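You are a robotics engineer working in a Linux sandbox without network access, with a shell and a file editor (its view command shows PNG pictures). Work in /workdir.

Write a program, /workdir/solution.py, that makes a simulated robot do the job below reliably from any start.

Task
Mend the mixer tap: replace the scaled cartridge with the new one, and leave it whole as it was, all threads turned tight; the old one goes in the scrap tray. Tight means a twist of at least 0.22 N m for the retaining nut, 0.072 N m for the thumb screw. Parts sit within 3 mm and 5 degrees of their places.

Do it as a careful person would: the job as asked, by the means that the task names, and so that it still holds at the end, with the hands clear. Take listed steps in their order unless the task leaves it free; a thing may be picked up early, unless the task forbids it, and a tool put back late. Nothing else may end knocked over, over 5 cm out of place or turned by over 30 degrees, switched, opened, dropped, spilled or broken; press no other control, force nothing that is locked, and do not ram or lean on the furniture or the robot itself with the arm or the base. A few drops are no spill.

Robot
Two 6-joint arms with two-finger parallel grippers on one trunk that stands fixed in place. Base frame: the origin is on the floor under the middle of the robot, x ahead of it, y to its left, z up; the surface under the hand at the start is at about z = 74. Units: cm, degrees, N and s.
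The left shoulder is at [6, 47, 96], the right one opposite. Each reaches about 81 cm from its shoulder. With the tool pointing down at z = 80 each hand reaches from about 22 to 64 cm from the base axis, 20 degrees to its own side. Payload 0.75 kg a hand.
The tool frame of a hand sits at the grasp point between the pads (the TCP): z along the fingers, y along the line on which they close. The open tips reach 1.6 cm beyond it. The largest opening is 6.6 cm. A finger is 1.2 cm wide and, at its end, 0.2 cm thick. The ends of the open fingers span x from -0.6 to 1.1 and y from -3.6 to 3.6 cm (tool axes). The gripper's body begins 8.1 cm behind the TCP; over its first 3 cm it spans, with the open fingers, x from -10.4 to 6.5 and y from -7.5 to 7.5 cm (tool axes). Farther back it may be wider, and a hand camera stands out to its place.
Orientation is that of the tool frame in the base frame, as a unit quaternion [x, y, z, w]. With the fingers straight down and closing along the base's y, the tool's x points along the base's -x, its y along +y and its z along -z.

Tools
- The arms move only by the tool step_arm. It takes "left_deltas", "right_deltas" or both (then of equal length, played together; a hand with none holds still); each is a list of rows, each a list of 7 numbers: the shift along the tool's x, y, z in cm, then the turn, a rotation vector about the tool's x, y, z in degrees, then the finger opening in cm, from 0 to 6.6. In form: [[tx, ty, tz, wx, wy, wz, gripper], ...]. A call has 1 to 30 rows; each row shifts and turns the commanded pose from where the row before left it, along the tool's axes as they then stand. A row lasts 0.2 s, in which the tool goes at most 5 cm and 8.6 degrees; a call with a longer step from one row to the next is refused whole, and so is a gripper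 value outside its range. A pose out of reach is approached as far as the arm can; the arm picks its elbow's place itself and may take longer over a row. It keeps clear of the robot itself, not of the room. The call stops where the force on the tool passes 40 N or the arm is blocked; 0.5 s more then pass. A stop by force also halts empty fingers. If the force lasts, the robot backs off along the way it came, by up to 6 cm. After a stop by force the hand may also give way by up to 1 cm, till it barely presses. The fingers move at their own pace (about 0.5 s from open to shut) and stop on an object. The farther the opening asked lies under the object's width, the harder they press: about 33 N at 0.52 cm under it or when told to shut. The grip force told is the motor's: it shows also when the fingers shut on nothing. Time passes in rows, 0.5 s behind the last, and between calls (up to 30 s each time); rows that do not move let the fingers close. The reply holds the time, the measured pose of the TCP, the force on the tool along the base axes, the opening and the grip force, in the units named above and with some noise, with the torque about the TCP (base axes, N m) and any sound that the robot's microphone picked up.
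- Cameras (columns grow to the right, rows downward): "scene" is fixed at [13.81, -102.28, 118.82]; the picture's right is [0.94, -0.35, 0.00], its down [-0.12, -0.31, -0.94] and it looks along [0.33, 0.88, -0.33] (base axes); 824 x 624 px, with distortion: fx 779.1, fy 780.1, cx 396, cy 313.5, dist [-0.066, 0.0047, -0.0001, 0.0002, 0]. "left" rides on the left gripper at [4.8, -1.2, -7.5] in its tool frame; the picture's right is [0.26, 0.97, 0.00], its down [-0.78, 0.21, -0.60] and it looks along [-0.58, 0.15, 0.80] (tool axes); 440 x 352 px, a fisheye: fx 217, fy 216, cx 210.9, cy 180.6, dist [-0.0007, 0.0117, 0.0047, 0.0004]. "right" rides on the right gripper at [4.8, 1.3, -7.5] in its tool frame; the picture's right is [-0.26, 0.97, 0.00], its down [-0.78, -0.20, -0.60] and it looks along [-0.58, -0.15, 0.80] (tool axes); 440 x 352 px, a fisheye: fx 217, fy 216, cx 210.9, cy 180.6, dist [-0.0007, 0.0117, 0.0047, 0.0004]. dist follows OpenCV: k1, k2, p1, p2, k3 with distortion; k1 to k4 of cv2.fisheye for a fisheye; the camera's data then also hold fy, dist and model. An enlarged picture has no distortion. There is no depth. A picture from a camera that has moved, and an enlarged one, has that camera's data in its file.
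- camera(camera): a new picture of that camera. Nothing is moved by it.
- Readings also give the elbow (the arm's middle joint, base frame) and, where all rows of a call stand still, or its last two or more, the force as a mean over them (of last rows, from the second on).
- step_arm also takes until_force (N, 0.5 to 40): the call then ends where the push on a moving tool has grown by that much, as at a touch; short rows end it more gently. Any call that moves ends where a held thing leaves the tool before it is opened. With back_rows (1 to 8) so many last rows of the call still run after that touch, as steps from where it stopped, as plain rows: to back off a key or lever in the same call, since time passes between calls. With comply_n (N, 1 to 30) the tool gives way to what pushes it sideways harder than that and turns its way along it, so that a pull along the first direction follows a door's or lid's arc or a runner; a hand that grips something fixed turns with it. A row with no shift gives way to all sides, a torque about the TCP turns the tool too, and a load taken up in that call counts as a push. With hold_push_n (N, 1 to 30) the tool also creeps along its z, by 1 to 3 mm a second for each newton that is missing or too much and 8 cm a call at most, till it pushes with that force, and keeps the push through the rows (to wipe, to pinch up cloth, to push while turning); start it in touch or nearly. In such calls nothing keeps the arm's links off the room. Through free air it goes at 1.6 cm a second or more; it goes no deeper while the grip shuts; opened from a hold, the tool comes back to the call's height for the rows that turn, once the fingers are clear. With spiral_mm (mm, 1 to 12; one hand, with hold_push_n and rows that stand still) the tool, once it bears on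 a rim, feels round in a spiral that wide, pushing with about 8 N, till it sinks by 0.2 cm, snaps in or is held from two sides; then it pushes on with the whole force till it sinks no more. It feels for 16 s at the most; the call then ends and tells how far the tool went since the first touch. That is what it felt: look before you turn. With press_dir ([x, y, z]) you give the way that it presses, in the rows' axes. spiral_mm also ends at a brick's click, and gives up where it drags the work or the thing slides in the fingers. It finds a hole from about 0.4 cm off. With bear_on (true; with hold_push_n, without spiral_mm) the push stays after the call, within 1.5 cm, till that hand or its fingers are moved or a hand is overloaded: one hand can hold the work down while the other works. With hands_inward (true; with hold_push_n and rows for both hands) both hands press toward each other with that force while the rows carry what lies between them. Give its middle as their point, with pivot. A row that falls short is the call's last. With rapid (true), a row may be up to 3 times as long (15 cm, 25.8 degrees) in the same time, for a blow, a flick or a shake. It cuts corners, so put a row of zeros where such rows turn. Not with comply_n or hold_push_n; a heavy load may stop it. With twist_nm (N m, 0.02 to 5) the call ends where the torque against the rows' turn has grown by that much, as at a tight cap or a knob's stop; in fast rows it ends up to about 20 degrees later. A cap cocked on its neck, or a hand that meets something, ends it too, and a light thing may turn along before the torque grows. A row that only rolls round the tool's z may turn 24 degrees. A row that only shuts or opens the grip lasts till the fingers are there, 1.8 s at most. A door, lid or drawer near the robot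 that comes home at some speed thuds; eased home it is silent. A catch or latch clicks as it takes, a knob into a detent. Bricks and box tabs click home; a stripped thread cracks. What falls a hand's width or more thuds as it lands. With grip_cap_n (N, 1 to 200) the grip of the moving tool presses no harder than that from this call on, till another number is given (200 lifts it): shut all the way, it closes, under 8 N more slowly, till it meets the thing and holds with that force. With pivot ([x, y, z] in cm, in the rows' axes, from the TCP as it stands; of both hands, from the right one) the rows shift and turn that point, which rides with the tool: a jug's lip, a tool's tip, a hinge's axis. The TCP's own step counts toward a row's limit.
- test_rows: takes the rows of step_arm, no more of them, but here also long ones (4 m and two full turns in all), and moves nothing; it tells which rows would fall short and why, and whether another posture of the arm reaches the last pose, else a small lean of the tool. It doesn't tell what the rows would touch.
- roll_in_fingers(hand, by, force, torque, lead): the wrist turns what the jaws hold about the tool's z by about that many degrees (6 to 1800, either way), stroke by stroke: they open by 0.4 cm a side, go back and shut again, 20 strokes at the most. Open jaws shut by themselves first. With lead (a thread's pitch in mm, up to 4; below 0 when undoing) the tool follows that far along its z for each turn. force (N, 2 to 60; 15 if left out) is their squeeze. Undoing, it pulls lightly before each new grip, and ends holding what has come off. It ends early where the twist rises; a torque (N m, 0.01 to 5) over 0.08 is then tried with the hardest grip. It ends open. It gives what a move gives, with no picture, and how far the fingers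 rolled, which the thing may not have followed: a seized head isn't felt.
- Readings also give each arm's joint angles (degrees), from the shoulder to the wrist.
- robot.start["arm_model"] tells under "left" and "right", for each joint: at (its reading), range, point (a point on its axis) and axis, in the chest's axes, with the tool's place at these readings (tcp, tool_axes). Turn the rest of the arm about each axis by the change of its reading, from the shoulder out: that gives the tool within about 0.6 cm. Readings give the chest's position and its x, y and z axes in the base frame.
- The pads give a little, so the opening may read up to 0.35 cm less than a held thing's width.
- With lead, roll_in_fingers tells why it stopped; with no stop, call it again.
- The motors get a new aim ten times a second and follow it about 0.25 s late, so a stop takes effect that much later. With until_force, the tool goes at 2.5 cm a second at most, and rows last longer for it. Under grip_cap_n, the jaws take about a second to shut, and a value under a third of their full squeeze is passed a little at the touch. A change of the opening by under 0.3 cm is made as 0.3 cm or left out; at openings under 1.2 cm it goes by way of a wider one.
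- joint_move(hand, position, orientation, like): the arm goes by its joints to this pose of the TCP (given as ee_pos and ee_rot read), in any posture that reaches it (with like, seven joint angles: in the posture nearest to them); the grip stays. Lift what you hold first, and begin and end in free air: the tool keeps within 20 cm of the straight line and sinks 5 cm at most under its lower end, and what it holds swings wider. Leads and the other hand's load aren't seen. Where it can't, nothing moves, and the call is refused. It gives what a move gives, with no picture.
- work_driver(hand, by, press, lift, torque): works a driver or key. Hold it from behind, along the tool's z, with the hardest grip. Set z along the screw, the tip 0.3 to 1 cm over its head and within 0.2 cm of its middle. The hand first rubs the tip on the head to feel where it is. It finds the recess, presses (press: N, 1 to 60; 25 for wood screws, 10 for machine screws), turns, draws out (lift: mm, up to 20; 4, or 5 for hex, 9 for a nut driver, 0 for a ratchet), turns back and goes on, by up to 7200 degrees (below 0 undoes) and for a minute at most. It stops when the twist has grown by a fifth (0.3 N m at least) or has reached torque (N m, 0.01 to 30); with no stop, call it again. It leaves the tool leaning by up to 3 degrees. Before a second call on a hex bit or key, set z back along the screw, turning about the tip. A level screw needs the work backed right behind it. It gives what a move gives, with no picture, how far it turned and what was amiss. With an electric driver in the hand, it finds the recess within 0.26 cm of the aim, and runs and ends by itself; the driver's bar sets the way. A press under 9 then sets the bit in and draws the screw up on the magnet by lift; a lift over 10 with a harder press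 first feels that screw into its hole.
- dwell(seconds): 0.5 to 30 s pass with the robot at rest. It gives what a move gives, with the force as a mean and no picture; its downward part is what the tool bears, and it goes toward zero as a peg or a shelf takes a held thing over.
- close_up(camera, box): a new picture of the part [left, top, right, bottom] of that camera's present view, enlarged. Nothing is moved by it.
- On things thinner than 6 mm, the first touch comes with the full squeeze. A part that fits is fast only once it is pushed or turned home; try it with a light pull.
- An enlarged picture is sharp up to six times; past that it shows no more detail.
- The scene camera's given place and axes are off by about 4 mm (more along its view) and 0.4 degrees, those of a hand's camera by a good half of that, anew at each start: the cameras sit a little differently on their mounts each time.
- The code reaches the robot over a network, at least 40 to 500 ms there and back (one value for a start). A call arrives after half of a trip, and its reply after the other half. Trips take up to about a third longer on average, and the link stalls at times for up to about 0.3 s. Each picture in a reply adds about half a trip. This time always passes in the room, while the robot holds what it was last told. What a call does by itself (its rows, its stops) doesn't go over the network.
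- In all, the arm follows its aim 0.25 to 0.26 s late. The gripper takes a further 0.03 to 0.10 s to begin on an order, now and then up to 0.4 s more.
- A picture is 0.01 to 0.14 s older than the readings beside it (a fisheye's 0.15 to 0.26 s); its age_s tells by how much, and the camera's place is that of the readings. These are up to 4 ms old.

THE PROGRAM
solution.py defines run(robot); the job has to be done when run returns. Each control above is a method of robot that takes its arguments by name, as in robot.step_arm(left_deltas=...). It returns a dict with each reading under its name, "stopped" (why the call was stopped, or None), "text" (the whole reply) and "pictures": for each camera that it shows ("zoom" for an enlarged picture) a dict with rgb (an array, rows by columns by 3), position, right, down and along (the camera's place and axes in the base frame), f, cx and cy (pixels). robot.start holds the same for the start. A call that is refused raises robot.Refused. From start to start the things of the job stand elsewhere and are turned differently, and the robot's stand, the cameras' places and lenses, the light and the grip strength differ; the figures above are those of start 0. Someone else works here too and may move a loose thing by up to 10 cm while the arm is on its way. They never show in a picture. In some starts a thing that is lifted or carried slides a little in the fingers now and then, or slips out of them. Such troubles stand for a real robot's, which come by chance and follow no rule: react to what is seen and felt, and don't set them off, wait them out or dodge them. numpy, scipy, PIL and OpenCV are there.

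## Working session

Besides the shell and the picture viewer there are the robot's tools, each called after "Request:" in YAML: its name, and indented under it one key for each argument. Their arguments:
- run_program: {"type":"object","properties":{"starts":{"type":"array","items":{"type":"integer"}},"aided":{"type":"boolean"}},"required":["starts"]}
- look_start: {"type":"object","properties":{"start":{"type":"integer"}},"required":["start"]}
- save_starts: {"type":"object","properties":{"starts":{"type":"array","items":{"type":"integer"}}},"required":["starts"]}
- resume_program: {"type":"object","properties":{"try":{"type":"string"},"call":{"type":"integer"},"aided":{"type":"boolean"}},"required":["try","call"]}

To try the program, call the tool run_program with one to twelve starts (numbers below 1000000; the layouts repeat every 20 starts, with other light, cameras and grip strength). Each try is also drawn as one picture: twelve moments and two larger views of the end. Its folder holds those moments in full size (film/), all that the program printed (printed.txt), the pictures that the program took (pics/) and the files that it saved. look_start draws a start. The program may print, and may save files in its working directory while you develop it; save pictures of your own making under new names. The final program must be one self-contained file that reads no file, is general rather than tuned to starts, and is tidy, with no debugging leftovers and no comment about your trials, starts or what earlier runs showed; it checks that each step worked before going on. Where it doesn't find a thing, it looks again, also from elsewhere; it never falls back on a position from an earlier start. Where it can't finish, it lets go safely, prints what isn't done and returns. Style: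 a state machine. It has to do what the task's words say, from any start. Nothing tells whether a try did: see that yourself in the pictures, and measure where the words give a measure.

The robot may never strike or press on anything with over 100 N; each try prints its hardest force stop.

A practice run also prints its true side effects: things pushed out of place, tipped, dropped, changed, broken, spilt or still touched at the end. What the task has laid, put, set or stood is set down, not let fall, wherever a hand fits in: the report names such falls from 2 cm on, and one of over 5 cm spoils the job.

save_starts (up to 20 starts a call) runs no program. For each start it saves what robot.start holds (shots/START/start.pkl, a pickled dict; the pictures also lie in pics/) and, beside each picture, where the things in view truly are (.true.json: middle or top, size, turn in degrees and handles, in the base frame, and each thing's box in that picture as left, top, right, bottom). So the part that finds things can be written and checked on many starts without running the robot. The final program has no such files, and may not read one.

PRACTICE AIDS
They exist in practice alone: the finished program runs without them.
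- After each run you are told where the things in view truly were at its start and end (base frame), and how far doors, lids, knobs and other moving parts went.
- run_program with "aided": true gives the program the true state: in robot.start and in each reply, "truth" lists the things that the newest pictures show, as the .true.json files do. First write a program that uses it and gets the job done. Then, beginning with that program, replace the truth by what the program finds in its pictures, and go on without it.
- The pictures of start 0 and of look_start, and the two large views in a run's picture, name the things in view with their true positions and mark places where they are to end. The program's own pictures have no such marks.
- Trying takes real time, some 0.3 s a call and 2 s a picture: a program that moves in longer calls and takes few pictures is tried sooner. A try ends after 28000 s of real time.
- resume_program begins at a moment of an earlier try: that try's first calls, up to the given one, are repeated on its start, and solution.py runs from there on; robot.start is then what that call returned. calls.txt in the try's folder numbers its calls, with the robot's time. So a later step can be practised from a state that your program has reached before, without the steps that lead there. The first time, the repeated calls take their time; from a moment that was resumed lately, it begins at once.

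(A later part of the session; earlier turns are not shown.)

View /tmp/m.jpg

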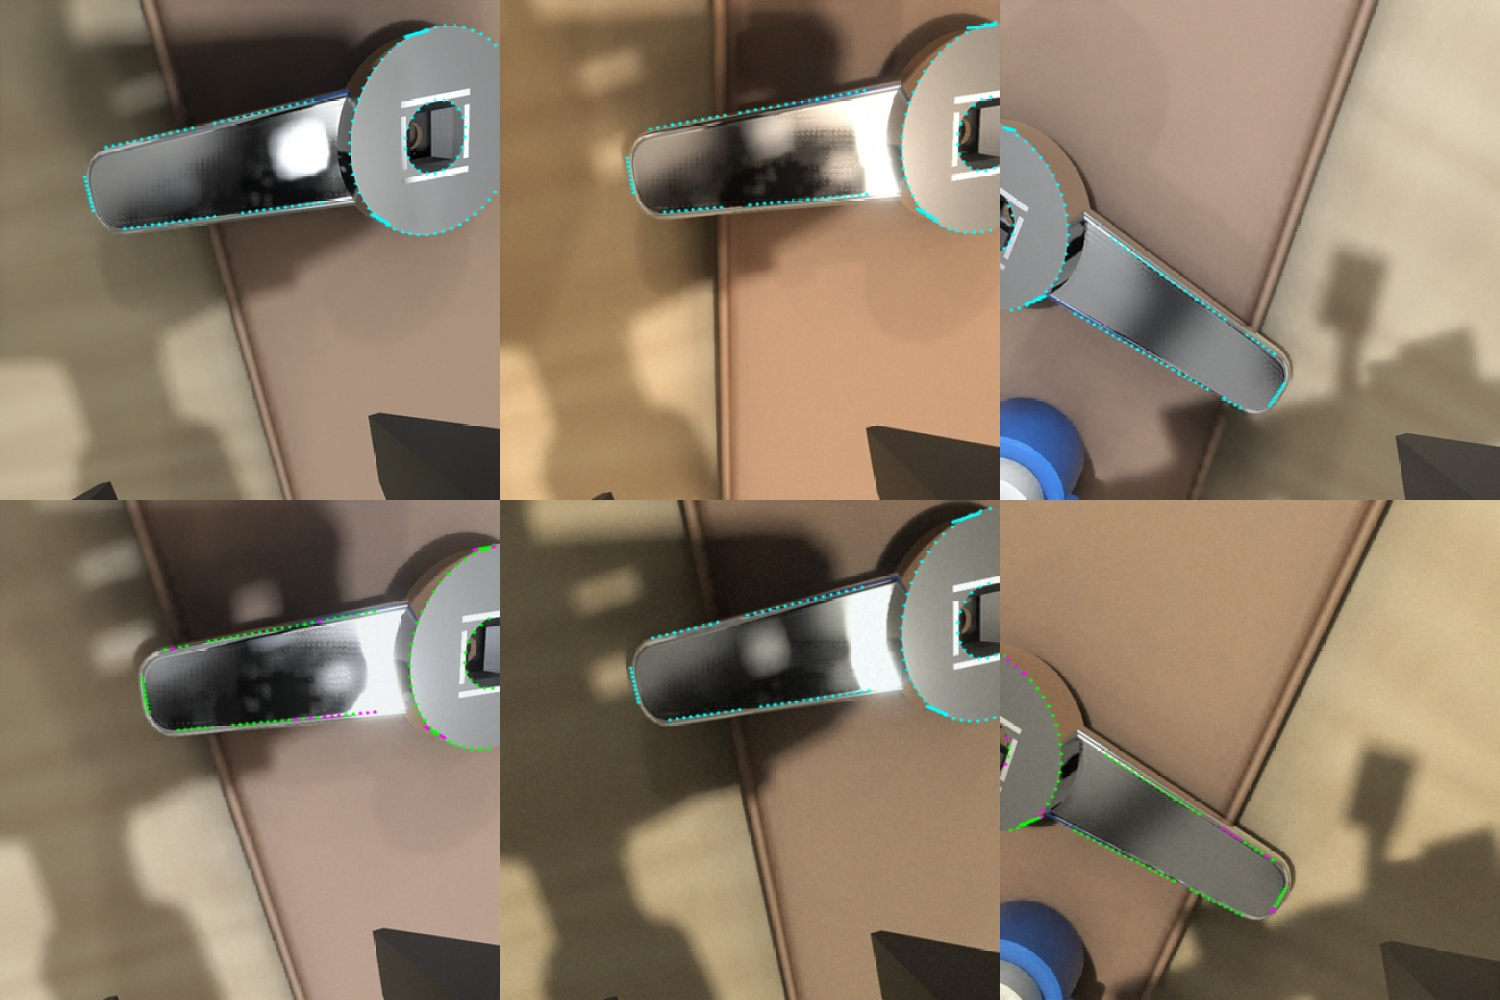

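```bash
cd /workdir/dev; wc -l src/*; cat src/00_head.py src/10_geometry.py src/20_belief.py
```

```text
   13 src/00_head.py
   97 src/10_geometry.py
  110 src/20_belief.py
  231 src/30_shapes.py
  194 src/40_vision.py
  192 src/50_arm.py
  111 src/60_sight.py
  714 src/70_job.py
 1662 total
"""Mends the mixer tap: strips it, swaps the cartridge, and builds it up again.

Units are cm, degrees, N and s. A frame is a 4 x 4 matrix; a twist is a small shift and a small turn, six numbers.
"""
import contextlib
import copy
from typing import NamedTuple

import cv2
import numpy as np
from scipy.spatial import ConvexHull
from scipy.spatial.transform import Rotation


# ---------------------------------------------------------------- frames

def frame(rotation=np.eye(3), origin=(0, 0, 0)):
    result = np.eye(4)
    result[:3, :3] = rotation
    result[:3, 3] = origin
    return result


def shift(x=0.0, y=0.0, z=0.0):
    return frame(origin=(x, y, z))


def turn(x=0.0, y=0.0, z=0.0):
    return frame(cv2.Rodrigues(np.radians(np.array([x, y, z], float)))[0])


def invert(pose):
    return frame(pose[:3, :3].T, -pose[:3, :3].T @ pose[:3, 3])


def apply(pose, points):
    return np.asarray(points) @ pose[:3, :3].T + pose[:3, 3]


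def from_twist(twist):
    return shift(*twist[:3]) @ turn(*twist[3:])


def to_twist(pose):
    return np.r_[pose[:3, 3], Rotation.from_matrix(pose[:3, :3]).as_rotvec(degrees=True)]


def carry(pose):
    """The matrix that restates a twist of a frame as the twist of another frame fixed in it at `pose`."""
    x, y, z = np.radians(pose[:3, 3])
    back = pose[:3, :3].T
    return np.block([[back, back @ np.array([[0, z, -y], [-z, 0, x], [y, -x, 0]])], [np.zeros((3, 3)), back]])


def heading(pose):
    return np.degrees(np.arctan2(pose[1, 0], pose[0, 0]))


def wrap(angle, period=360.0):
    return (angle + period / 2) % period - period / 2


def norm(vector):
    return float(np.linalg.norm(vector))


DOWN = turn(y=180)


class Chain:
    """Kinematics of one arm, from the model that the robot gives of itself."""
    JOINTS = [0, 1, 3, 4, 5, 6]
    SPARE = 1.4    # reach that is left unused: a stretched arm is hard to steer

    def __init__(self, start, side):
        model = start["arm_model"][side]
        chest = np.array(start["chest position"])
        self.home = np.array(model["at"])[self.JOINTS]
        self.limits = np.array(model["range"])[self.JOINTS]
        self.points = np.array(model["point"])[self.JOINTS] + chest
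        axes = np.array(model["axis"])[self.JOINTS]
        self.axes = axes / np.linalg.norm(axes, axis=1, keepdims=True)
        self.tool = frame(Rotation.from_matrix(np.array(model["tool_axes"]).T).as_matrix(), model["tcp"] + chest)
        self.shoulder = self.points[1]
        self.wrist = apply(invert(self.tool), self.points[4])
        self.reach = norm(self.points[2] - self.points[1]) + norm(self.points[4] - self.points[2]) - self.SPARE

    def forward(self, joints):
        """The tool's pose, and its twist per degree of each joint."""
        pose, axes, points = np.eye(4), [], []
        for axis, point, angle in zip(self.axes, self.points, joints - self.home):
            axes.append(pose[:3, :3] @ axis)
            points.append(apply(pose, point))
            step = turn(*(axis * angle))
            step[:3, 3] = point - step[:3, :3] @ point
            pose = pose @ step
        pose = pose @ self.tool
        sweep = np.radians(np.cross(axes, pose[:3, 3] - np.array(points)))
        return pose, np.vstack([(sweep @ pose[:3, :3]).T, (np.array(axes) @ pose[:3, :3]).T])

    def inverse(self, pose, joints):
        joints = np.array(joints, float)
        for _ in range(40):
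            at, jacobian = self.forward(joints)
            step = np.linalg.solve(jacobian.T @ jacobian + 1e-6 * np.eye(6), jacobian.T @ to_twist(invert(at) @ pose))
            joints += step / max(1.0, np.abs(step).max() / 15)
            if np.abs(step).max() < 1e-3:
                break
        return joints


# ---------------------------------------------------------------- what is known of every pose

class Belief:
    """A Kalman filter over a tree of frames: the arms with their errors, the cameras and the things of the job.

    An arm is the branch "base" (its stand), "joints" (the reading, bent by unknown joint offsets), the tool
    itself (a little slack that changes with posture) and "eye" (the camera on its mount).
    """
    SLACK = np.array([0.03, 0.03, 0.03, 0.08, 0.08, 0.08])

    def __init__(self):
        self.covariance = np.zeros((0, 0))
        self.block, self.parent, self.local = {}, {}, {}
        self.chains, self.offsets, self.readings = {}, {}, {}

    def put(self, name, parent, pose, sigma):
        """Enters a frame, forgetting what was known of it."""
        if name not in self.block:
            size = len(self.covariance)
            self.block[name] = slice(size, size + 6)
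            self.covariance = np.pad(self.covariance, (0, 6))
        self.covariance[self.block[name]] = 0
        self.covariance[:, self.block[name]] = 0
        self.parent[name], self.local[name] = parent, pose
        self.loosen(name, sigma)

    def loosen(self, name, doubt):
        """Adds to a frame's uncertainty: six sigmas, or a covariance."""
        self.covariance[self.block[name], self.block[name]] += np.diag(np.square(doubt)) if np.ndim(doubt) == 1 else doubt

    def add_arm(self, side, chain, mount):
        self.chains[side], self.offsets[side + " joints"] = chain, np.zeros(6)
        self.put(side + " base", None, shift(*chain.shoulder), [0.6, 0.6, 0.3, 0.25, 0.25, 0.1])
        self.put(side + " joints", side + " base", None, [0.8, 1.0, 1.2, 2.0, 3.0, 3.0])
        self.put(side, side + " joints", np.eye(4), self.SLACK)
        self.put(side + " eye", side, mount, [0.15, 0.15, 0.2, 0.25, 0.25, 0.25])

    def read(self, side, pose, joints):
        """Takes a new reading of an arm; what was known of its slack fades as the posture changes."""
        if side in self.readings:
            travel = norm((joints - self.readings[side][1]) * [1, 1, 1, 0.5, 0.5, 0.2])
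            keep = np.exp(-travel / 25)
            self.local[side] = from_twist(keep * to_twist(self.local[side]))
            self.covariance[self.block[side]] *= keep
            self.covariance[:, self.block[side]] *= keep
            self.loosen(side, self.SLACK * np.sqrt(1 - keep ** 2))
        self.readings[side] = pose, joints

    def world(self, name):
        """A frame's pose in the base frame, and how its twist depends on the filter's errors."""
        if name is None:
            return np.eye(4), np.zeros((6, len(self.covariance)))
        local, own = self.local[name], np.eye(6)
        if name in self.offsets:
            side = name.split()[0]
            chain, (reading, joints) = self.chains[side], self.readings[side]
            bent, own = chain.forward(joints + self.offsets[name])
            local = shift(*-chain.shoulder) @ bent @ invert(chain.forward(joints)[0]) @ reading
        pose, jacobian = self.world(self.parent[name])
        jacobian = carry(local) @ jacobian
        jacobian[:, self.block[name]] += own
        return pose @ local, jacobian

    def relative(self, name, seen_from):
        (pose, jacobian), (origin, origin_jacobian) = self.world(name), self.world(seen_from)
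        pose = invert(origin) @ pose
        return pose, jacobian - carry(pose) @ origin_jacobian

    def pose(self, name, seen_from=None):
        return self.relative(name, seen_from)[0]

    def spread(self, name, seen_from=None):
        jacobian = self.relative(name, seen_from)[1]
        return jacobian @ self.covariance @ jacobian.T

    def attach(self, name, parent, sigma):
        """Makes a thing ride with another frame from now on, where it is now."""
        pose, jacobian = self.relative(name, parent)
        change = np.eye(len(self.covariance))
        change[self.block[name]] = jacobian
        self.covariance = change @ self.covariance @ change.T
        self.parent[name], self.local[name] = parent, pose
        self.loosen(name, sigma)

    def update(self, name, seen_from, information, pull):
        """Takes in a measurement of a relative pose, given as the cost e'He/2 - g'e of its twist e."""
        jacobian = self.relative(name, seen_from)[1]
        cross = self.covariance @ jacobian.T
        gain = cross @ np.linalg.inv(np.eye(6) + information @ jacobian @ cross)
        self.covariance -= gain @ information @ cross.T
        self.covariance = (self.covariance + self.covariance.T) / 2
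        correction = gain @ pull
        for other, block in self.block.items():
            if other in self.offsets:
                self.offsets[other] += correction[block]
            else:
                self.local[other] = self.local[other] @ from_twist(correction[block])

    def snapshot(self):
        return copy.deepcopy(vars(self))

    def restore(self, snapshot):
        vars(self).update(copy.deepcopy(snapshot))

    def know(self, name, seen_from, pose, sigma):
        """Takes in that a frame stands at `pose`; an infinite sigma leaves that part free."""
        information = np.diag(1 / np.square(sigma))
        self.update(name, seen_from, information, information @ to_twist(invert(self.pose(name, seen_from)) @ pose))
```

```bash
cd /workdir/dev; cat src/30_shapes.py
```

```text
# ---------------------------------------------------------------- shapes

ANY = (0.0, 0.0, 0.0)
COOL = (-1.0, 0.0, 1.0)
RED = (1.0, -1.0, 0.0)
BRASS = (0.5, 0.5, -1.0)
BROWN = (1.5, -2.3, 0.5)
DARK = (-0.33, -0.33, -0.33)


def prism(outline, bottom, top):
    return [(x, y, z) for x, y in outline for z in (bottom, top)]


def oblong(half_x, half_y, y=0.0):
    return [(-half_x, y - half_y), (half_x, y - half_y), (half_x, y + half_y), (-half_x, y + half_y)]


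def ring(radius, count=24):
    angles = np.arange(count) * 2 * np.pi / count
    return radius * np.c_[np.cos(angles), np.sin(angles)]


class Shape:
    """The edges that a thing shows and the convex solids that it hides others with, in its own frame.

    An edge point is a row of place, direction, outward side and tint: the mix of log colours in which the
    inside is stronger than the outside, or ANY for an edge of unknown look. The thing looks the same after a
    turn by `period` degrees (0: after any turn), and is told from what it stands on by its marked edges.
    A `rough` shape is so many times less exact than the others.
    """

    def __init__(self, period=0, rough=1.0):
        self.period, self.rough = period, rough
        self.rows, self.marks, self.walls, self.solids, self.corners = [], [], [], [], np.zeros((0, 3))

    def solid(self, points):
        self.solids.append(np.unique(ConvexHull(points).equations.round(6), axis=0))
        self.corners = np.vstack([self.corners, points])
        return self

    def mark(self, tint, last=1):
        """Marks the edges that were added last."""
        self.marks += [np.c_[rows[:, :9], np.tile(tint, (len(rows), 1))] for rows in self.rows[-last:]]
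        return self

    def line(self, a, b, outward, tint=ANY, step=0.2):
        self.rows.append(self.segment(a, b, outward, tint, step))
        return self

    @staticmethod
    def segment(a, b, outward, tint, step):
        a, b = np.array(a, float), np.array(b, float)
        count = max(2, int(norm(b - a) / step))
        along = (np.arange(count)[:, None] + 1) / (count + 1)
        return np.c_[a + (b - a) * along, np.tile(np.r_[(b - a) / norm(b - a), outward, tint], (count, 1))]

    def loop(self, outline, z, tint=ANY, step=0.2, corner=0.0):
        for a, b in zip(np.array(outline), np.roll(outline, -1, axis=0)):
            x, y = along = (b - a) / norm(b - a)
            self.line((*(a + corner * along), z), (*(b - corner * along), z), (y, -x, 0), tint, step)
        return self

    def circle(self, radius, z, tint=ANY, centre=(0, 0), face=0):
        unit = ring(1.0, int(np.clip(radius * 30, 16, 60)))
        zero = np.zeros(len(unit))
        self.rows.append(np.c_[centre + radius * unit, zero + z, -unit[:, 1], unit[:, 0], zero, unit, zero + face,
                               np.tile(tint, (len(unit), 1))])
        return self

    def round(self, bottom, top, radius, top_radius=None, tint=None):
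        """A cylinder or cone about the z axis; with a tint, its outline counts as an edge."""
        top_radius = top_radius or radius
        if tint is not None:
            self.walls.append((bottom, top, radius, top_radius, tint))
        return self.solid([(*p, bottom) for p in ring(radius)] + [(*p, top) for p in ring(top_radius)])

    def edges(self, eye):
        rows = list(self.rows)
        for bottom, top, radius, top_radius, tint in self.walls:
            reach = radius + (top_radius - radius) * (eye[2] - bottom) / (top - bottom)
            if abs(reach) < norm(eye[:2]):
                for side in (-1, 1):
                    angle = np.arctan2(eye[1], eye[0]) + side * np.arccos(reach / norm(eye[:2]))
                    out = np.array([np.cos(angle), np.sin(angle)])
                    rows.append(self.segment((*out * radius, bottom), (*out * top_radius, top), (*out, 0), tint, 0.15))
        return np.vstack(rows)

    def distance(self, points):
        return min((points @ planes[:, :3].T + planes[:, 3]).max(axis=1).min() for planes in self.solids)

    def hides(self, points, eye, margin):
        hidden = np.zeros(len(points), bool)
        for planes in self.solids:
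            height = points @ planes[:, :3].T + planes[:, 3] - margin
            rate = (eye - points) @ planes[:, :3].T + 1e-12
            crossing = -height / rate
            enter = np.where(rate < 0, crossing, 0).max(axis=1)
            hidden |= np.maximum(enter, 0) < np.minimum(np.where(rate > 0, crossing, 1).min(axis=1), 1)
        return hidden


class Tipped(Shape):
    """A shape that has fallen over toward +y by `tilt` degrees, with the point `middle` cm up its axis over the origin."""

    def __init__(self, whole, tilt, middle, tint):
        super().__init__(360 if tilt % 180 else whole.period, 2)
        rest = turn(x=-tilt) @ shift(z=-middle)
        self.whole, self.tilt, self.rest = whole, tilt, shift(z=-apply(rest, whole.corners)[:, 2].min()) @ rest
        self.corners, self.solids = apply(self.rest, whole.corners), [planes @ invert(self.rest) for planes in whole.solids]
        above = np.array([0, 0, 1e3])
        rows = self.edges(above)
        self.rows = [rows[self.on_outline(rows, above)]]
        self.mark(tint)

    def on_outline(self, rows, eye):
        return ~self.hides(2 * (rows[:, :3] + 0.05 * rows[:, 6:9]) - eye, eye, 0)

    def edges(self, eye):
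        """The edges of the whole shape; tinted ones only where they stand against the ground."""
        rows, axes = self.whole.edges(apply(invert(self.rest), eye)), self.rest[:3, :3].T
        rows = np.c_[apply(self.rest, rows[:, :3]), rows[:, 3:6] @ axes, rows[:, 6:9] @ axes, rows[:, 9:]]
        return rows[self.on_outline(rows, eye) | ~rows[:, 9:].any(axis=1)]


def finger_shape(width):
    shape = Shape()
    for side in (-1, 1):
        def at(x, y, z):
            return x, side * (width / 2 + y), z
        shape.solid([at(x, y, z) for z, xs, ys in ((1.6, (-0.15, 0.87), (0, 0.25)), (-1.5, (-1.25, 1.45), (0.25, 1.55)),
                                                   (-6, (-2.8, 2.3), (0.6, 3.5))) for x in xs for y in ys])
        shape.line(at(0.863, 0.274, 1.4), at(1.447, 1.545, -1.5), (1, side, 0), DARK)
        if width > 3.7:
            shape.line(at(0.05, 0, 1.6), at(0.7, 0, 1.6), (0, -side, 0.3), DARK, 0.1)
            shape.line(at(-0.268, 0.025, 1.3), at(-1.238, 0.293, -1.5), (-0.3, -side, 0), DARK)
    return shape


def hand_points(width):
    """Points on the fingers, the camera, the gripper's body and the wrist."""
    fingers = finger_shape(width).corners
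    between = (fingers.reshape(2, 3, 4, 3)[:, 1:] + fingers.reshape(2, 3, 4, 3)[:, :-1]).reshape(-1, 3) / 2
    body = [(x, y, -8.1 - 1.5 * (x < -6)) for x in np.linspace(-10.4, 6.5, 7) for y in np.linspace(-7.5, 7.5, 6)]
    camera = prism([(x, y) for x in (3.5, 6.5) for y in (-3, 0, 3)], -8, -6.6)
    return np.vstack([fingers, between, body, camera, prism(ring(4.5, 8), -14, -18), prism(ring(4.5, 8), -21, -24)])


def tray_shape(half_x, half_y, height, period, tint, mark):
    shape = Shape(period, 10).loop(oblong(half_x, half_y), height - 0.2, tint, 0.5, 1.8).mark(mark, 4)
    for side in (-1, 1):
        shape.solid(prism([(side * x, y) for x in (half_x - 0.4, half_x - 0.1) for y in (-half_y, half_y)], 0, height - 0.2))
        shape.solid(prism([(x, side * y) for y in (half_y - 0.4, half_y - 0.1) for x in (-half_x, half_x)], 0, height - 0.2))
    return shape


def tap_shape(rough):
    shape = Shape(180, rough).loop(oblong(8.0, 7.5), 0.37, COOL, 0.3).mark(COOL, 4).solid(prism(oblong(7.9, 7.4), 0, 0.3))
    shape.solid(prism(oblong(4.7, 3.7), 0.4, 4.2)).round(4, 12.3, 2.52)
    return shape.solid(prism(oblong(1.7, 5.8, -5.8), 6, 10.5)) if rough == 1 else shape


def lever_shape():
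    shape = Shape(360).round(0, 2.2, 2.05, 1.97).solid([(x, y, z + rise) for x in (-1.1, 1.1) for z in (1.4, 1.95)
                                                        for y, rise in ((-1.5, 0), (-8.7, 0.75))])
    for side in (-1, 1):
        shape.line((side * 1.15, -2.4, 2), (side * 1.04, -6.5, 2.4), (side, 0, 0))
    shape.circle(1.96, 2.2).mark(COOL, 3)
    return shape.circle(0.28, 2.27).circle(0.225, 2.15, COOL, (0.5, -3.07)).circle(0.225, 2.15, RED, (-0.5, -3.07))


def cartridge_shape(tint, mark):
    shape = Shape(180).round(0, 3.35, 1.74, tint=tint).circle(1.74, 3.35).mark(mark).circle(1.74, 0.05, tint)
    shape.round(3.35, 4.72, 1.195, tint=ANY).circle(1.195, 3.5).circle(1.195, 4.72)
    shape.loop(oblong(0.27, 0.27), 6.55, DARK, 0.1).mark(DARK, 4)
    shape.solid(prism(oblong(0.5, 0.5), 4.7, 6.55)).loop(oblong(0.5, 0.5), 6.6, ANY, 0.1).loop(oblong(0.5, 0.5), 4.72, ANY, 0.1)
    for side in (-1, 1):
        shape.solid(prism([(side * x, y) for x in (1.65, 2.0) for y in (-0.38, 0.38)], 2.7, 3.45))
        shape.line((side * 2.0, -0.38, 3.45), (side * 2.0, 0.38, 3.45), (side, 0, 0), ANY, 0.05)
        shape.line((side * 1.65, -0.38, 3.45), (side * 1.65, 0.38, 3.45), (-side, 0, 0), ANY, 0.08)
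        for y in (-0.38, 0.38):
            shape.line((side * 1.7, y, 3.45), (side * 2.0, y, 3.45), (0, np.sign(y), 0), ANY, 0.05)
    return shape


def whole_lever():
    shape = Shape(360).round(0, 2.2, 2.05, tint=ANY).circle(2.05, 0, face=-1).circle(2.0, 2.15, face=1)
    shape.solid([(x, y, z + rise) for z in (1.4, 1.95) for y, rise, half in ((-1.5, 0, 1.15), (-8.8, 0.85, 1)) for x in (-half, half)])
    for side in (-1, 1):
        shape.line((side * 1.16, -2.4, 1.8), (side * 1.02, -8.2, 2.45), (side, 0, 0))
    return shape.line((-0.6, -8.85, 2.5), (0.6, -8.85, 2.5), (0, -1, 0), step=0.1).loop(oblong(0.62, 0.62), 0, step=0.15)


def whole_cartridge(tint):
    shape = Shape().round(0, 3.35, 1.74, tint=tint).round(3.35, 4.72, 1.195, tint=ANY).round(4.72, 6.6, 0.6)
    return shape.circle(1.74, 0, tint, face=-1).circle(1.74, 3.35, face=1).circle(1.195, 4.72, face=1)


def whole_screw(r=0.79, a=0.05, b=0.82, s=0.2, t=-1.0):
    shape = Shape().round(a, b, r, tint=BRASS).round(t, 0, s, tint=BRASS)
    return shape.circle(r, a, BRASS, face=-1).circle(r, b, BRASS, face=1).circle(s, t, face=-1)


TABLE_Z = 74.0
FLOOR = 0.4

SHAPES = {
    "plate": tap_shape(10),
    "tap": tap_shape(1),
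    "neck": Shape().round(0, 0.9, 2.0).circle(2.63, 0).circle(2.025, 0.9, BRASS),
    "tray": tray_shape(12.6, 12.6, 1.6, 90, ANY, BROWN),
    "holder": Shape().round(0, 1.3, 1.2, tint=COOL).circle(1.2, 1.3, COOL).circle(1.2, 0, COOL).circle(0.24, 1.2, DARK),
    "scrap": tray_shape(7.5, 6, 3, 180, RED, RED),
    "cover": Shape().round(0, 1.28, 1.195, 1.165, ANY).circle(1.165, 1.28).mark(COOL).circle(1.195, 0),
    "screw": Shape().round(0, 0.77, 0.79, tint=BRASS).circle(0.79, 0.77).mark(BRASS).circle(0.69, 0.9),
    "lever": lever_shape(),
    "dome": (Shape().round(0, 1.65, 2.64).round(1.65, 2.52, 2.64, 2.13)
             .circle(2.64, 1.65).circle(2.13, 2.52).mark(COOL).circle(1.32, 2.7)),
    "nut": Shape().round(0, 1.6, 2.33).circle(2.33, 1.6).mark(BRASS).circle(1.27, 1.6).mark(DARK),
    "old": cartridge_shape(ANY, DARK),
    "new": cartridge_shape(COOL, COOL),
    "old on its side": Tipped(whole_cartridge(ANY), 90, 1.6, DARK),
    "new on its side": Tipped(whole_cartridge(COOL), 90, 1.6, COOL),
    "lever on end": Tipped(whole_lever(), 90, 1.1, COOL),
    "lever on its back": Tipped(whole_lever(), 177, 1.1, COOL),
    "screw on its tip": Tipped(whole_screw(), 0, 0.5, BRASS),
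    "screw aslant": Tipped(whole_screw(), 58, 0.5, BRASS),
    "screw on its side": Tipped(whole_screw(), 90, 0.5, BRASS),
    "screw on its head": Tipped(whole_screw(), 180, 0.5, BRASS),
}
```

```bash
cd /workdir/dev; cat src/40_vision.py src/50_arm.py
```

```text
# ---------------------------------------------------------------- pictures

class View:
    """One picture, and the lens that it was taken through."""

    def __init__(self, picture):
        self.rgb = picture["rgb"]
        self.light = self.rgb.astype(np.float32) + 12
        self.size = np.array(self.rgb.shape[1::-1])
        self.focus = np.array([picture["f"], picture.get("fy", picture["f"])])
        self.centre = np.array([picture["cx"], picture["cy"]])
        self.fisheye = picture.get("model") == "fisheye"
        self.dist = np.array(picture.get("dist", np.zeros(5)), float)
        axes = np.array([picture["right"], picture["down"], picture["along"]]).T
        self.pose = frame(Rotation.from_matrix(axes).as_matrix(), picture["position"])

    def project(self, points):
        k = self.dist
        if self.fisheye:
            radius = np.linalg.norm(points[..., :2], axis=-1, keepdims=True) + 1e-9
            angle = np.arctan2(radius, points[..., 2:])
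            flat = points[..., :2] / radius * angle * np.polyval([*k[::-1], 1], np.minimum(angle, 1.4) ** 2)
        else:
            flat = points[..., :2] / np.maximum(points[..., 2:], 1e-2)
            flat = flat * np.polyval([k[1], k[0], 1], np.minimum(np.sum(flat ** 2, axis=-1, keepdims=True), 1))
        return flat * self.focus + self.centre

    def inside(self, pixels, border=3):
        return np.all((pixels > border) & (pixels < self.size - 1 - border), axis=-1)

    def sample(self, pixels, image):
        return cv2.remap(image, pixels.astype(np.float32), None, cv2.INTER_LINEAR, borderMode=cv2.BORDER_REPLICATE)

    def slopes(self, blur):
        """The picture, blurred by about so many pixels, and its slopes to the right and downward."""
        smooth = cv2.GaussianBlur(self.light, (0, 0), blur)
        return smooth, *(cv2.Sobel(smooth, -1, x, 1 - x, ksize=1, scale=blur / 2) for x in (1, 0))

    def edginess(self, pixels, normal, tint, blur, close=False):
        """How much each of a row of pixels per edge point looks like that edge.

        Slopes count against the brightness at each pixel, or for a `close` row against its mean, which is exacter.
        """
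        level, by_x, by_y = (self.sample(pixels, image) for image in self.slopes(blur))
        level = level.mean(axis=1, keepdims=True) if close else level
        nx, ny = normal.T[:, :, None, None].astype(np.float32)
        across, along = (by_x * nx + by_y * ny) / level, (by_y * nx - by_x * ny) / level
        tinted = -np.einsum("npc,nc->np", across, tint) - np.abs(np.einsum("npc,nc->np", along, tint))
        plain = np.subtract(*(np.sqrt(np.einsum("npc,npc->np", slope, slope)) for slope in (across, along))) / 1.7
        return np.where(tint.any(axis=1)[:, None], tinted, plain)

    def candidates(self, shape, ground, reach, headings, blockers):
        """The likeliest poses of a shape within `reach` of the origin of the frame `ground`, standing on its xy plane."""
        marks = np.vstack(shape.marks)
        marks = marks[::max(1, len(marks) // 40)]
        size = np.linalg.norm(marks[:, :2], axis=1).max()
        step = float(np.clip(size / 10, 0.15, 0.8))
        shades = np.log(self.slopes(1.0)[0])
        for other, pose in blockers:
            shades[self.covered(other, pose)] = np.nan
        shades[[0, -1]] = shades[:, [0, -1]] = np.nan
        rim = int(size / step) + 3
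        ticks = step * np.arange(-int(reach / step) - rim, int(reach / step) + rim + 1)
        grid = np.stack(np.meshgrid(ticks, ticks, 0.0, indexing="ij"), axis=-1)[:, :, 0]
        keys = [(round(mark[2] * 2) / 2, *mark[9:]) for mark in marks]
        plans = {key: self.sample(self.project(apply(ground @ shift(z=key[0]), grid)), shades) @ np.float32(key[1:]) / 0.2
                 for key in set(keys)}
        spots = grid[rim:-rim, rim:-rim, :2]
        scores = np.zeros((len(headings), *spots.shape[:2]), np.float32)
        for score, angle in zip(scores, headings):
            sides = (apply(turn(z=angle), marks[:, :3] + side * step * marks[:, 6:9]) for side in (-1, 1))
            for key, *cells in zip(keys, *(np.round(side[:, :2] / step).astype(int) + rim for side in sides)):
                inner, outer = (plans[key][i:i + len(spots), j:j + len(spots)] for i, j in cells)
                score += cv2.patchNaNs(np.tanh(inner - outer), 0) / len(marks)
        scores[:, np.linalg.norm(spots, axis=-1) > reach] = 0
        poses = []
        for _ in range(8):
            angle, *spot = best = np.unravel_index(scores.argmax(), scores.shape)
            if scores[best] > 0.2:
                poses.append(shift(*spots[tuple(spot)]) @ turn(z=headings[angle]))
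            scores[:, np.linalg.norm(spots - spots[tuple(spot)], axis=-1) < 6 * step] = 0
        return poses

    def covered(self, shape, pose):
        """Which pixels a shape covers."""
        small = np.stack(np.meshgrid(*(np.arange(0, size, 4.0) for size in self.size)), axis=-1)
        flat = ((small - self.centre) / self.focus).reshape(-1, 2)
        angle = np.linalg.norm(flat, axis=1, keepdims=True) + 1e-9
        rays = np.c_[flat / angle * np.sin(angle), np.cos(angle)] if self.fisheye else np.c_[flat, np.ones(len(flat))]
        mask = shape.hides(apply(invert(pose), 100 * rays), invert(pose)[:3, 3], 0.2).reshape(small.shape[:2])
        return cv2.resize(mask.astype(np.uint8), tuple(self.size), interpolation=cv2.INTER_NEAREST) > 0

    def box_for(self, points):
        """The part of this fisheye's view whose enlargement just holds the points."""
        flat = np.clip(points[:, :2] / np.maximum(points[:, 2:], 1e-2), -1.1, 1.1)
        middle, half = (flat.max(axis=0) + flat.min(axis=0)) / 2, np.ptp(flat, axis=0).max() / 2
        want = np.r_[middle - half, middle + half]
        aim = want.copy()
        for _ in range(12):
            sides = self.project(np.array([[aim[0], middle[1], 1], [middle[0], aim[1], 1],
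                                           [aim[2], middle[1], 1], [middle[0], aim[3], 1]]))
            box = np.clip(sides[range(4), [0, 1, 0, 1]], 0, np.tile(self.size, 2))
            corners = (box[[[0, 1], [2, 1], [2, 3], [0, 3]]] - self.centre) / self.focus
            got = cv2.fisheye.undistortPoints(corners[:, None], np.eye(3), self.dist)[:, 0]
            aim = np.clip(aim + 0.6 * (want - np.r_[got.min(axis=0), got.max(axis=0)]), -1.2, 1.2)
        return [int(value) for value in np.round(box)]


class Fit:
    """Lays a shape's edges onto those in a picture, starting from a pose in the camera's frame and its covariance."""
    CONTRAST = 0.03
    BIAS = np.array([0.015, 0.015, 0.03, 0.3, 0.3, 0.1])

    def __init__(self, view, shape, pose, covariance, blockers):
        self.view, self.shape, self.pose, self.blockers = view, shape, pose, blockers
        ray = np.r_[0.004 * invert(pose)[:3, 3], 0, 0, 0]
        self.bias = (np.diag(self.BIAS ** 2) + np.outer(ray, ray)) * shape.rough ** 2
        self.prior = covariance + self.bias
        self.twist = np.zeros(6)
        self.share, self.count, self.surprise = 0.0, 0, 0.0
        if self.search():
            for reach in (4.0, 2.5, 2.0):
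                self.refine(reach)

    def trace(self):
        """The visible edge points at the present twist: pixel, outward normal, tint and motion per twist."""
        pose = self.pose @ from_twist(self.twist)
        eye = invert(pose)[:3, 3]
        rows = self.shape.edges(eye)
        seen = apply(pose, rows[:, :3])
        shown = ~self.shape.hides(rows[:, :3], eye, -0.03) & (seen[:, 2] > 1) & self.view.inside(self.view.project(seen))
        for shape, other in self.blockers:
            shown &= ~shape.hides(apply(invert(other), seen), invert(other)[:3, 3], 0.06)
        rows = rows[shown]

        def pixels(points, twist=np.zeros(6)):
            return self.view.project(apply(pose @ from_twist(twist), points))
        at = pixels(rows[:, :3])
        along = pixels(rows[:, :3] + 0.01 * rows[:, 3:6]) - at
        normal = along[:, ::-1] * [1, -1] / (np.linalg.norm(along, axis=1, keepdims=True) + 1e-12)
        normal *= np.sign(np.sum(normal * (pixels(rows[:, :3] + 0.01 * rows[:, 6:9]) - at), axis=1, keepdims=True))
        motion = np.stack([(pixels(rows[:, :3], 0.01 * unit) - at) / 0.01 for unit in np.eye(6)], axis=-1)
        return at, normal, rows[:, 9:], motion

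    def search(self):
        """Narrows a cloud of twists down on the best-looking ones, from blurred edges to sharp ones."""
        random = np.random.default_rng(0)
        cloud, stiffness = 2.0 * self.prior, np.linalg.inv(self.prior)
        for _ in range(8):
            at, normal, tint, motion = (part[::1 + len(part) // 120] for part in self.trace())
            if len(at) < 12:
                return False
            across = np.einsum("ni,nij->nj", normal, motion)
            scatter = np.sqrt(np.mean(np.sum(across @ cloud * across, axis=1)))
            if scatter < 1.0:
                break
            steps = random.multivariate_normal(np.zeros(6), cloud, 800)
            look = self.view.edginess(at[:, None] + steps @ motion.transpose(0, 2, 1), normal, tint, max(1.0, scatter / 4))
            twists = self.twist + steps
            score = 100 * np.tanh(look / (2 * self.CONTRAST)).mean(axis=0) - np.sum(twists @ stiffness * twists, axis=1) / 2
            best = twists[np.argsort(score)[-30:]]
            self.twist, cloud = best.mean(axis=0), 1.5 * np.cov(best.T) + 0.05 * cloud
        return True

    def refine(self, reach):
        at, normal, tint, motion = self.trace()
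        if len(at) < 12:
            self.share, self.count = 0.0, 0
            return
        steps = np.arange(-reach - 0.5, reach + 0.6, 0.5)
        look = self.view.edginess(at[:, None] + normal[:, None] * steps[:, None], normal, tint, 1.0, close=True)
        before, here, after = look[:, :-2], look[:, 1:-1], look[:, 2:]
        peaks = np.where((here >= before) & (here >= after), here * (1 - 0.6 * (steps[1:-1] / reach) ** 2), -1)
        pick = np.arange(len(at)), peaks.argmax(axis=1)
        found = (peaks[pick] > 0) & (here[pick] > self.CONTRAST / 2)
        bend = np.minimum(before[pick] - 2 * here[pick] + after[pick], -1e-9)
        across = np.einsum("ni,nij->nj", normal, motion)
        offset = steps[1:-1][pick[1]] + 0.25 * np.clip((before[pick] - after[pick]) / bend, -2, 2) + across @ self.twist
        for _ in range(4):
            miss = offset - across @ self.twist
            weight = found * np.tanh(here[pick] / self.CONTRAST) / (1 + (miss / (reach / 3)) ** 2) * min(1.0, 100 / len(at))
            information, pull = across.T * weight @ across, across.T @ (weight * offset)
            self.twist = np.linalg.solve(information + np.linalg.inv(self.prior), pull)
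        soften = np.linalg.inv(np.eye(6) + information @ self.bias)
        self.information, self.pull = soften @ information, soften @ pull
        self.good = found & (np.abs(miss) < max(1.2, 0.025 * self.view.focus[0] / self.pose[2, 3]))
        self.share, self.count = self.good.mean(), len(at)
        self.surprise = np.sqrt(self.twist @ np.linalg.solve(self.prior, self.twist))

    def evidence(self, covariance):
        """The log likelihood of this fit, if the pose that it started from was as unsure as `covariance`."""
        mixed = np.eye(6) + self.information @ covariance
        return (self.pull @ covariance @ np.linalg.solve(mixed, self.pull) - np.linalg.slogdet(mixed)[1]) / 2

# ---------------------------------------------------------------- the arms

class Arm:
    """One arm with its fingers and camera. Poses are true ones, as far as the belief knows them."""
    PLAY = np.array([0.09, 0.6, 0.24, 0.15, 0.12, 0.15])
    STIFFNESS = np.array([75, 463, 396, 17, 65, 18])    # of each joint, in N cm per degree
    OPEN = 6.6
    SWING = 162.0
    STEP = 0.2

    def __init__(self, robot, belief, side):
        self.robot, self.belief, self.side = robot, belief, side
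        self.chain = Chain(robot.start, side)
        self.lens = View(robot.start["pictures"][side])
        self.mount = invert(self.read_pose(robot.start)) @ self.lens.pose
        belief.add_arm(side, self.chain, self.mount)
        self.eye = side + " eye"
        self.opening = self.OPEN
        self.lead = np.zeros(6)
        self.heard = ""
        self.take(robot.start)

    def read_pose(self, reply):
        return frame(Rotation.from_quat(reply[self.side + "_ee_rot"]).as_matrix(), reply[self.side + "_ee_pos"])

    def take(self, reply):
        reading = self.read_pose(reply)
        self.joints = np.array(reply[self.side + "_joint angles"])[Chain.JOINTS]
        at, jacobian = self.chain.forward(self.joints)
        self.joints += np.linalg.solve(jacobian.T @ jacobian + 1e-3 * np.eye(6), jacobian.T @ to_twist(invert(at) @ reading))
        self.belief.read(self.side, reading, self.joints)
        self.width, self.squeeze = reply[self.side + "_width"], reply[self.side + "_grasp_force"]
        self.force, self.torque = np.array(reply[self.side + "_force"]), np.array(reply[self.side + "_ft_torque"])
        self.stopped = reply["stopped"]
        self.heard += "".join(line for line in reply["text"].splitlines() if line.startswith("heard"))

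    @property
    def pose(self):
        return self.belief.pose(self.side)

    def in_model(self, pose):
        """A true pose of the tool, as the arm's model has it."""
        base = self.belief.local[self.side + " base"] @ shift(*-self.chain.shoulder)
        rest = invert(self.chain.forward(self.joints)[0]) @ self.belief.readings[self.side][0] @ self.belief.local[self.side]
        return invert(base) @ pose @ invert(rest)

    def solve(self, pose, near):
        """The joint readings at which the tool truly has this pose."""
        offsets = self.belief.offsets[self.side + " joints"]
        return self.chain.inverse(self.in_model(pose), near + offsets) - offsets

    def lack(self, pose):
        """By how much the arm is too short for a pose."""
        return norm(apply(self.in_model(pose), self.chain.wrist) - self.chain.shoulder) - self.chain.reach

    def feasible(self, pose, tip=0.0):
        """The pose, leaning outward about the point `tip` cm ahead of the TCP as far as the arm's reach asks."""
        pivot, bearing = apply(pose, [0, 0, tip]), np.radians(self.bearing(pose))
        for _ in range(6):
            lean = np.degrees(max(0.0, self.lack(pose)) / (norm(self.chain.wrist) + tip))
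            pose = shift(*pivot) @ turn(lean * np.sin(bearing), -lean * np.cos(bearing)) @ shift(*-pivot) @ pose
        return pose

    def send(self, rows, **options):
        rows = [[float(value) for value in row] + [float(self.opening)] for row in rows]
        self.take(self.robot.step_arm(**{self.side + "_deltas": rows}, **options))

    def drive(self, path, rest=0, **options):
        """Goes through joint readings, a row each; every joint's aim leads by the play that its friction leaves."""
        before, lead, aims = self.joints, self.lead, [self.joints + self.lead]
        for last, joints in zip([before] + path, path):
            lead = np.clip(lead + (joints - last) * self.PLAY / 0.06, -self.PLAY, self.PLAY)
            aims.append(joints + lead)
        aimed = [self.chain.forward(aim)[0] for aim in aims + aims[-1:] * rest]
        rows = [to_twist(invert(a) @ b) for a, b in zip(aimed, aimed[1:])]
        for first in range(0, len(rows), 30):
            self.send(rows[first:first + 30], **options)
            if self.stopped:
                self.lead = np.zeros(6)
                return
        moved = (self.joints - before) * np.sign(lead) > 0.06
        self.lead = np.where(moved, lead, np.clip(aims[-1] - self.joints, -0.7 * self.PLAY, 0.7 * self.PLAY))

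    def follow(self, poses, **options):
        path = [self.joints]
        for pose in poses:
            last = path[-1]
            joints = self.solve(self.feasible(pose), last)
            step = to_twist(invert(self.chain.forward(last)[0]) @ self.chain.forward(joints)[0])
            count = int(max(norm(step[:3]) / 3.8, norm(step[3:]) / 7.2)) + 1
            path += [last + (joints - last) * (row + 1) / count for row in range(count)]
        self.drive(path[1:], **options)

    def bearing(self, pose):
        return np.degrees(np.arctan2(*(pose[:3, 3] - self.chain.shoulder)[1::-1]))

    def wrist_turn(self, pose):
        """How far the hand is turned, seen from above, from where its last joint is centred."""
        return wrap(heading(pose @ DOWN) - self.bearing(pose))

    def line(self, target, start=None, pace=3.0):
        """Poses along the straight way to a target, at most `pace` cm apart, that keep the last joint in its range."""
        start = self.pose if start is None else start
        spin = self.wrist_turn(target) - self.wrist_turn(start) + self.bearing(target) - self.bearing(start)
        lean, way = to_twist(invert(turn(z=spin) @ start) @ target)[3:], target[:3, 3] - start[:3, 3]
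        count = int(np.ceil(max(norm(way) / pace, (abs(spin) + norm(lean)) / min(6.5, 8 * pace), 1e-3)))
        return [frame((turn(z=spin * part) @ start @ turn(*lean * part))[:3, :3], start[:3, 3] + way * part)
                for part in np.arange(1, count + 1) / count]

    def go(self, target, pace=3.0, **options):
        self.follow(self.line(target, pace=pace), **options)

    def miss(self, target, tip=0.0):
        """How far the point `tip` cm ahead of the TCP is off its place, and the tool off its axes, in the tool's frame."""
        return to_twist(invert(target @ shift(z=tip)) @ self.pose @ shift(z=tip))

    def nudge(self, target, tip=0.0, spin=0.0):
        """A short move by the three big joints alone: the wrist's joints slip by too much at a time."""
        jacobian = carry(shift(z=tip)) @ self.chain.forward(self.joints)[1]
        step = np.r_[np.linalg.solve(jacobian[:3, :3].T @ jacobian[:3, :3] + 2e-4 * np.eye(3),
                                     -jacobian[:3, :3].T @ self.miss(target, tip)[:3]), 0, 0, spin]
        self.drive([self.joints + step / 2, self.joints + step])

    def settle(self, target, tip=0.0, within=0.07):
        """Brings the point `tip` cm ahead of the TCP to its place, asking less as it goes on, and tells whether it did."""
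        target, lag = self.feasible(target, tip), np.zeros(2)
        for attempt in range(20):
            miss, ease = self.miss(target, tip), min(1 + attempt / 8, 2.2)
            if norm(miss[3:]) > ease * (0.6 + 4 * within):
                self.go(target, pace=0.5)
            elif norm(miss[:2]) > ease * within or abs(miss[2]) > ease * max(within, 0.14):
                self.nudge(target, tip)
            else:
                return True
            lag = 0.8 * lag + self.miss(target, tip)[:2]
            if self.stopped or self.force[2] > 13 or norm(lag) > 1.1:
                break
        return False

    def creep(self, rise, force, over=None, tip=0.0, spin=0.0):
        """Goes up (or down) in short steps until something holds against it with that force, and then eases off.

        With `over`, a pose, it keeps above that; with `spin`, it turns by so much a step while it is held back.
        It tells whether it got all the way.
        """
        sign, goal = np.sign(rise), self.pose[2, 3] + rise
        free, lag = 2.0, 0.0
        for _ in range(int(abs(rise) / self.STEP) + 12):
            before = self.pose
            if sign * (goal - before[2, 3]) < 0.05:
                return True
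            length = min(self.STEP, abs(goal - before[2, 3]) + 0.04)
            base = before if over is None or lag > 0.15 else shift(z=before[2, 3] - over[2, 3]) @ over
            self.nudge(shift(z=sign * length) @ base, tip, spin * (lag > 0.3 and abs(self.joints[5] + spin) < self.SWING))
            gain, against = sign * (self.pose[2, 3] - before[2, 3]), -sign * self.force[2]
            lag = max(0.0, lag + length - gain)
            if gain > 0.6 * length and against < 6:
                free, lag = max(against, 1.0), 0.0
            elif self.stopped or against > free + force:
                break
        if not self.stopped:
            self.send([np.r_[self.pose[2, :3] * -sign * min(lag, 0.5 + force / 12), 0, 0, 0]])
        return sign * (goal - self.pose[2, 3]) < 0.05

    def press(self, force):
        """Bears straight down on what the fingers touch with that force, by the give of each joint, and eases off."""
        pose, jacobian = self.chain.forward(self.joints)
        give = np.degrees(jacobian[:3].T @ pose[2, :3]) * -force / self.STIFFNESS
        self.drive([self.joints + give * part for part in (0.2, 0.4, 0.6, 0.75, 0.9, 1, 1, 1, 1, 0.6, 0.3, 0)])

    def roll(self, angle, step=24.0, **options):
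        """Turns the last joint alone."""
        count = int(np.ceil(abs(angle) / step))
        for first in range(0, count, 30):
            self.send([[0, 0, 0, 0, 0, angle / count]] * min(30, count - first), **options)
            if self.stopped:
                return

    def grip(self, opening, **options):
        self.opening = opening
        self.send([np.zeros(6)], **options)

    def picture(self, points=None):
        """The camera's whole view, or the enlarged part of it that holds the points (given in the camera's frame)."""
        if points is None:
            view = View(self.robot.camera(camera=self.side)["pictures"][self.side])
        else:
            view = View(self.robot.close_up(camera=self.side, box=self.lens.box_for(points))["pictures"]["zoom"])
        self.belief.read(self.side, view.pose @ invert(self.mount), self.joints)
        return view
```

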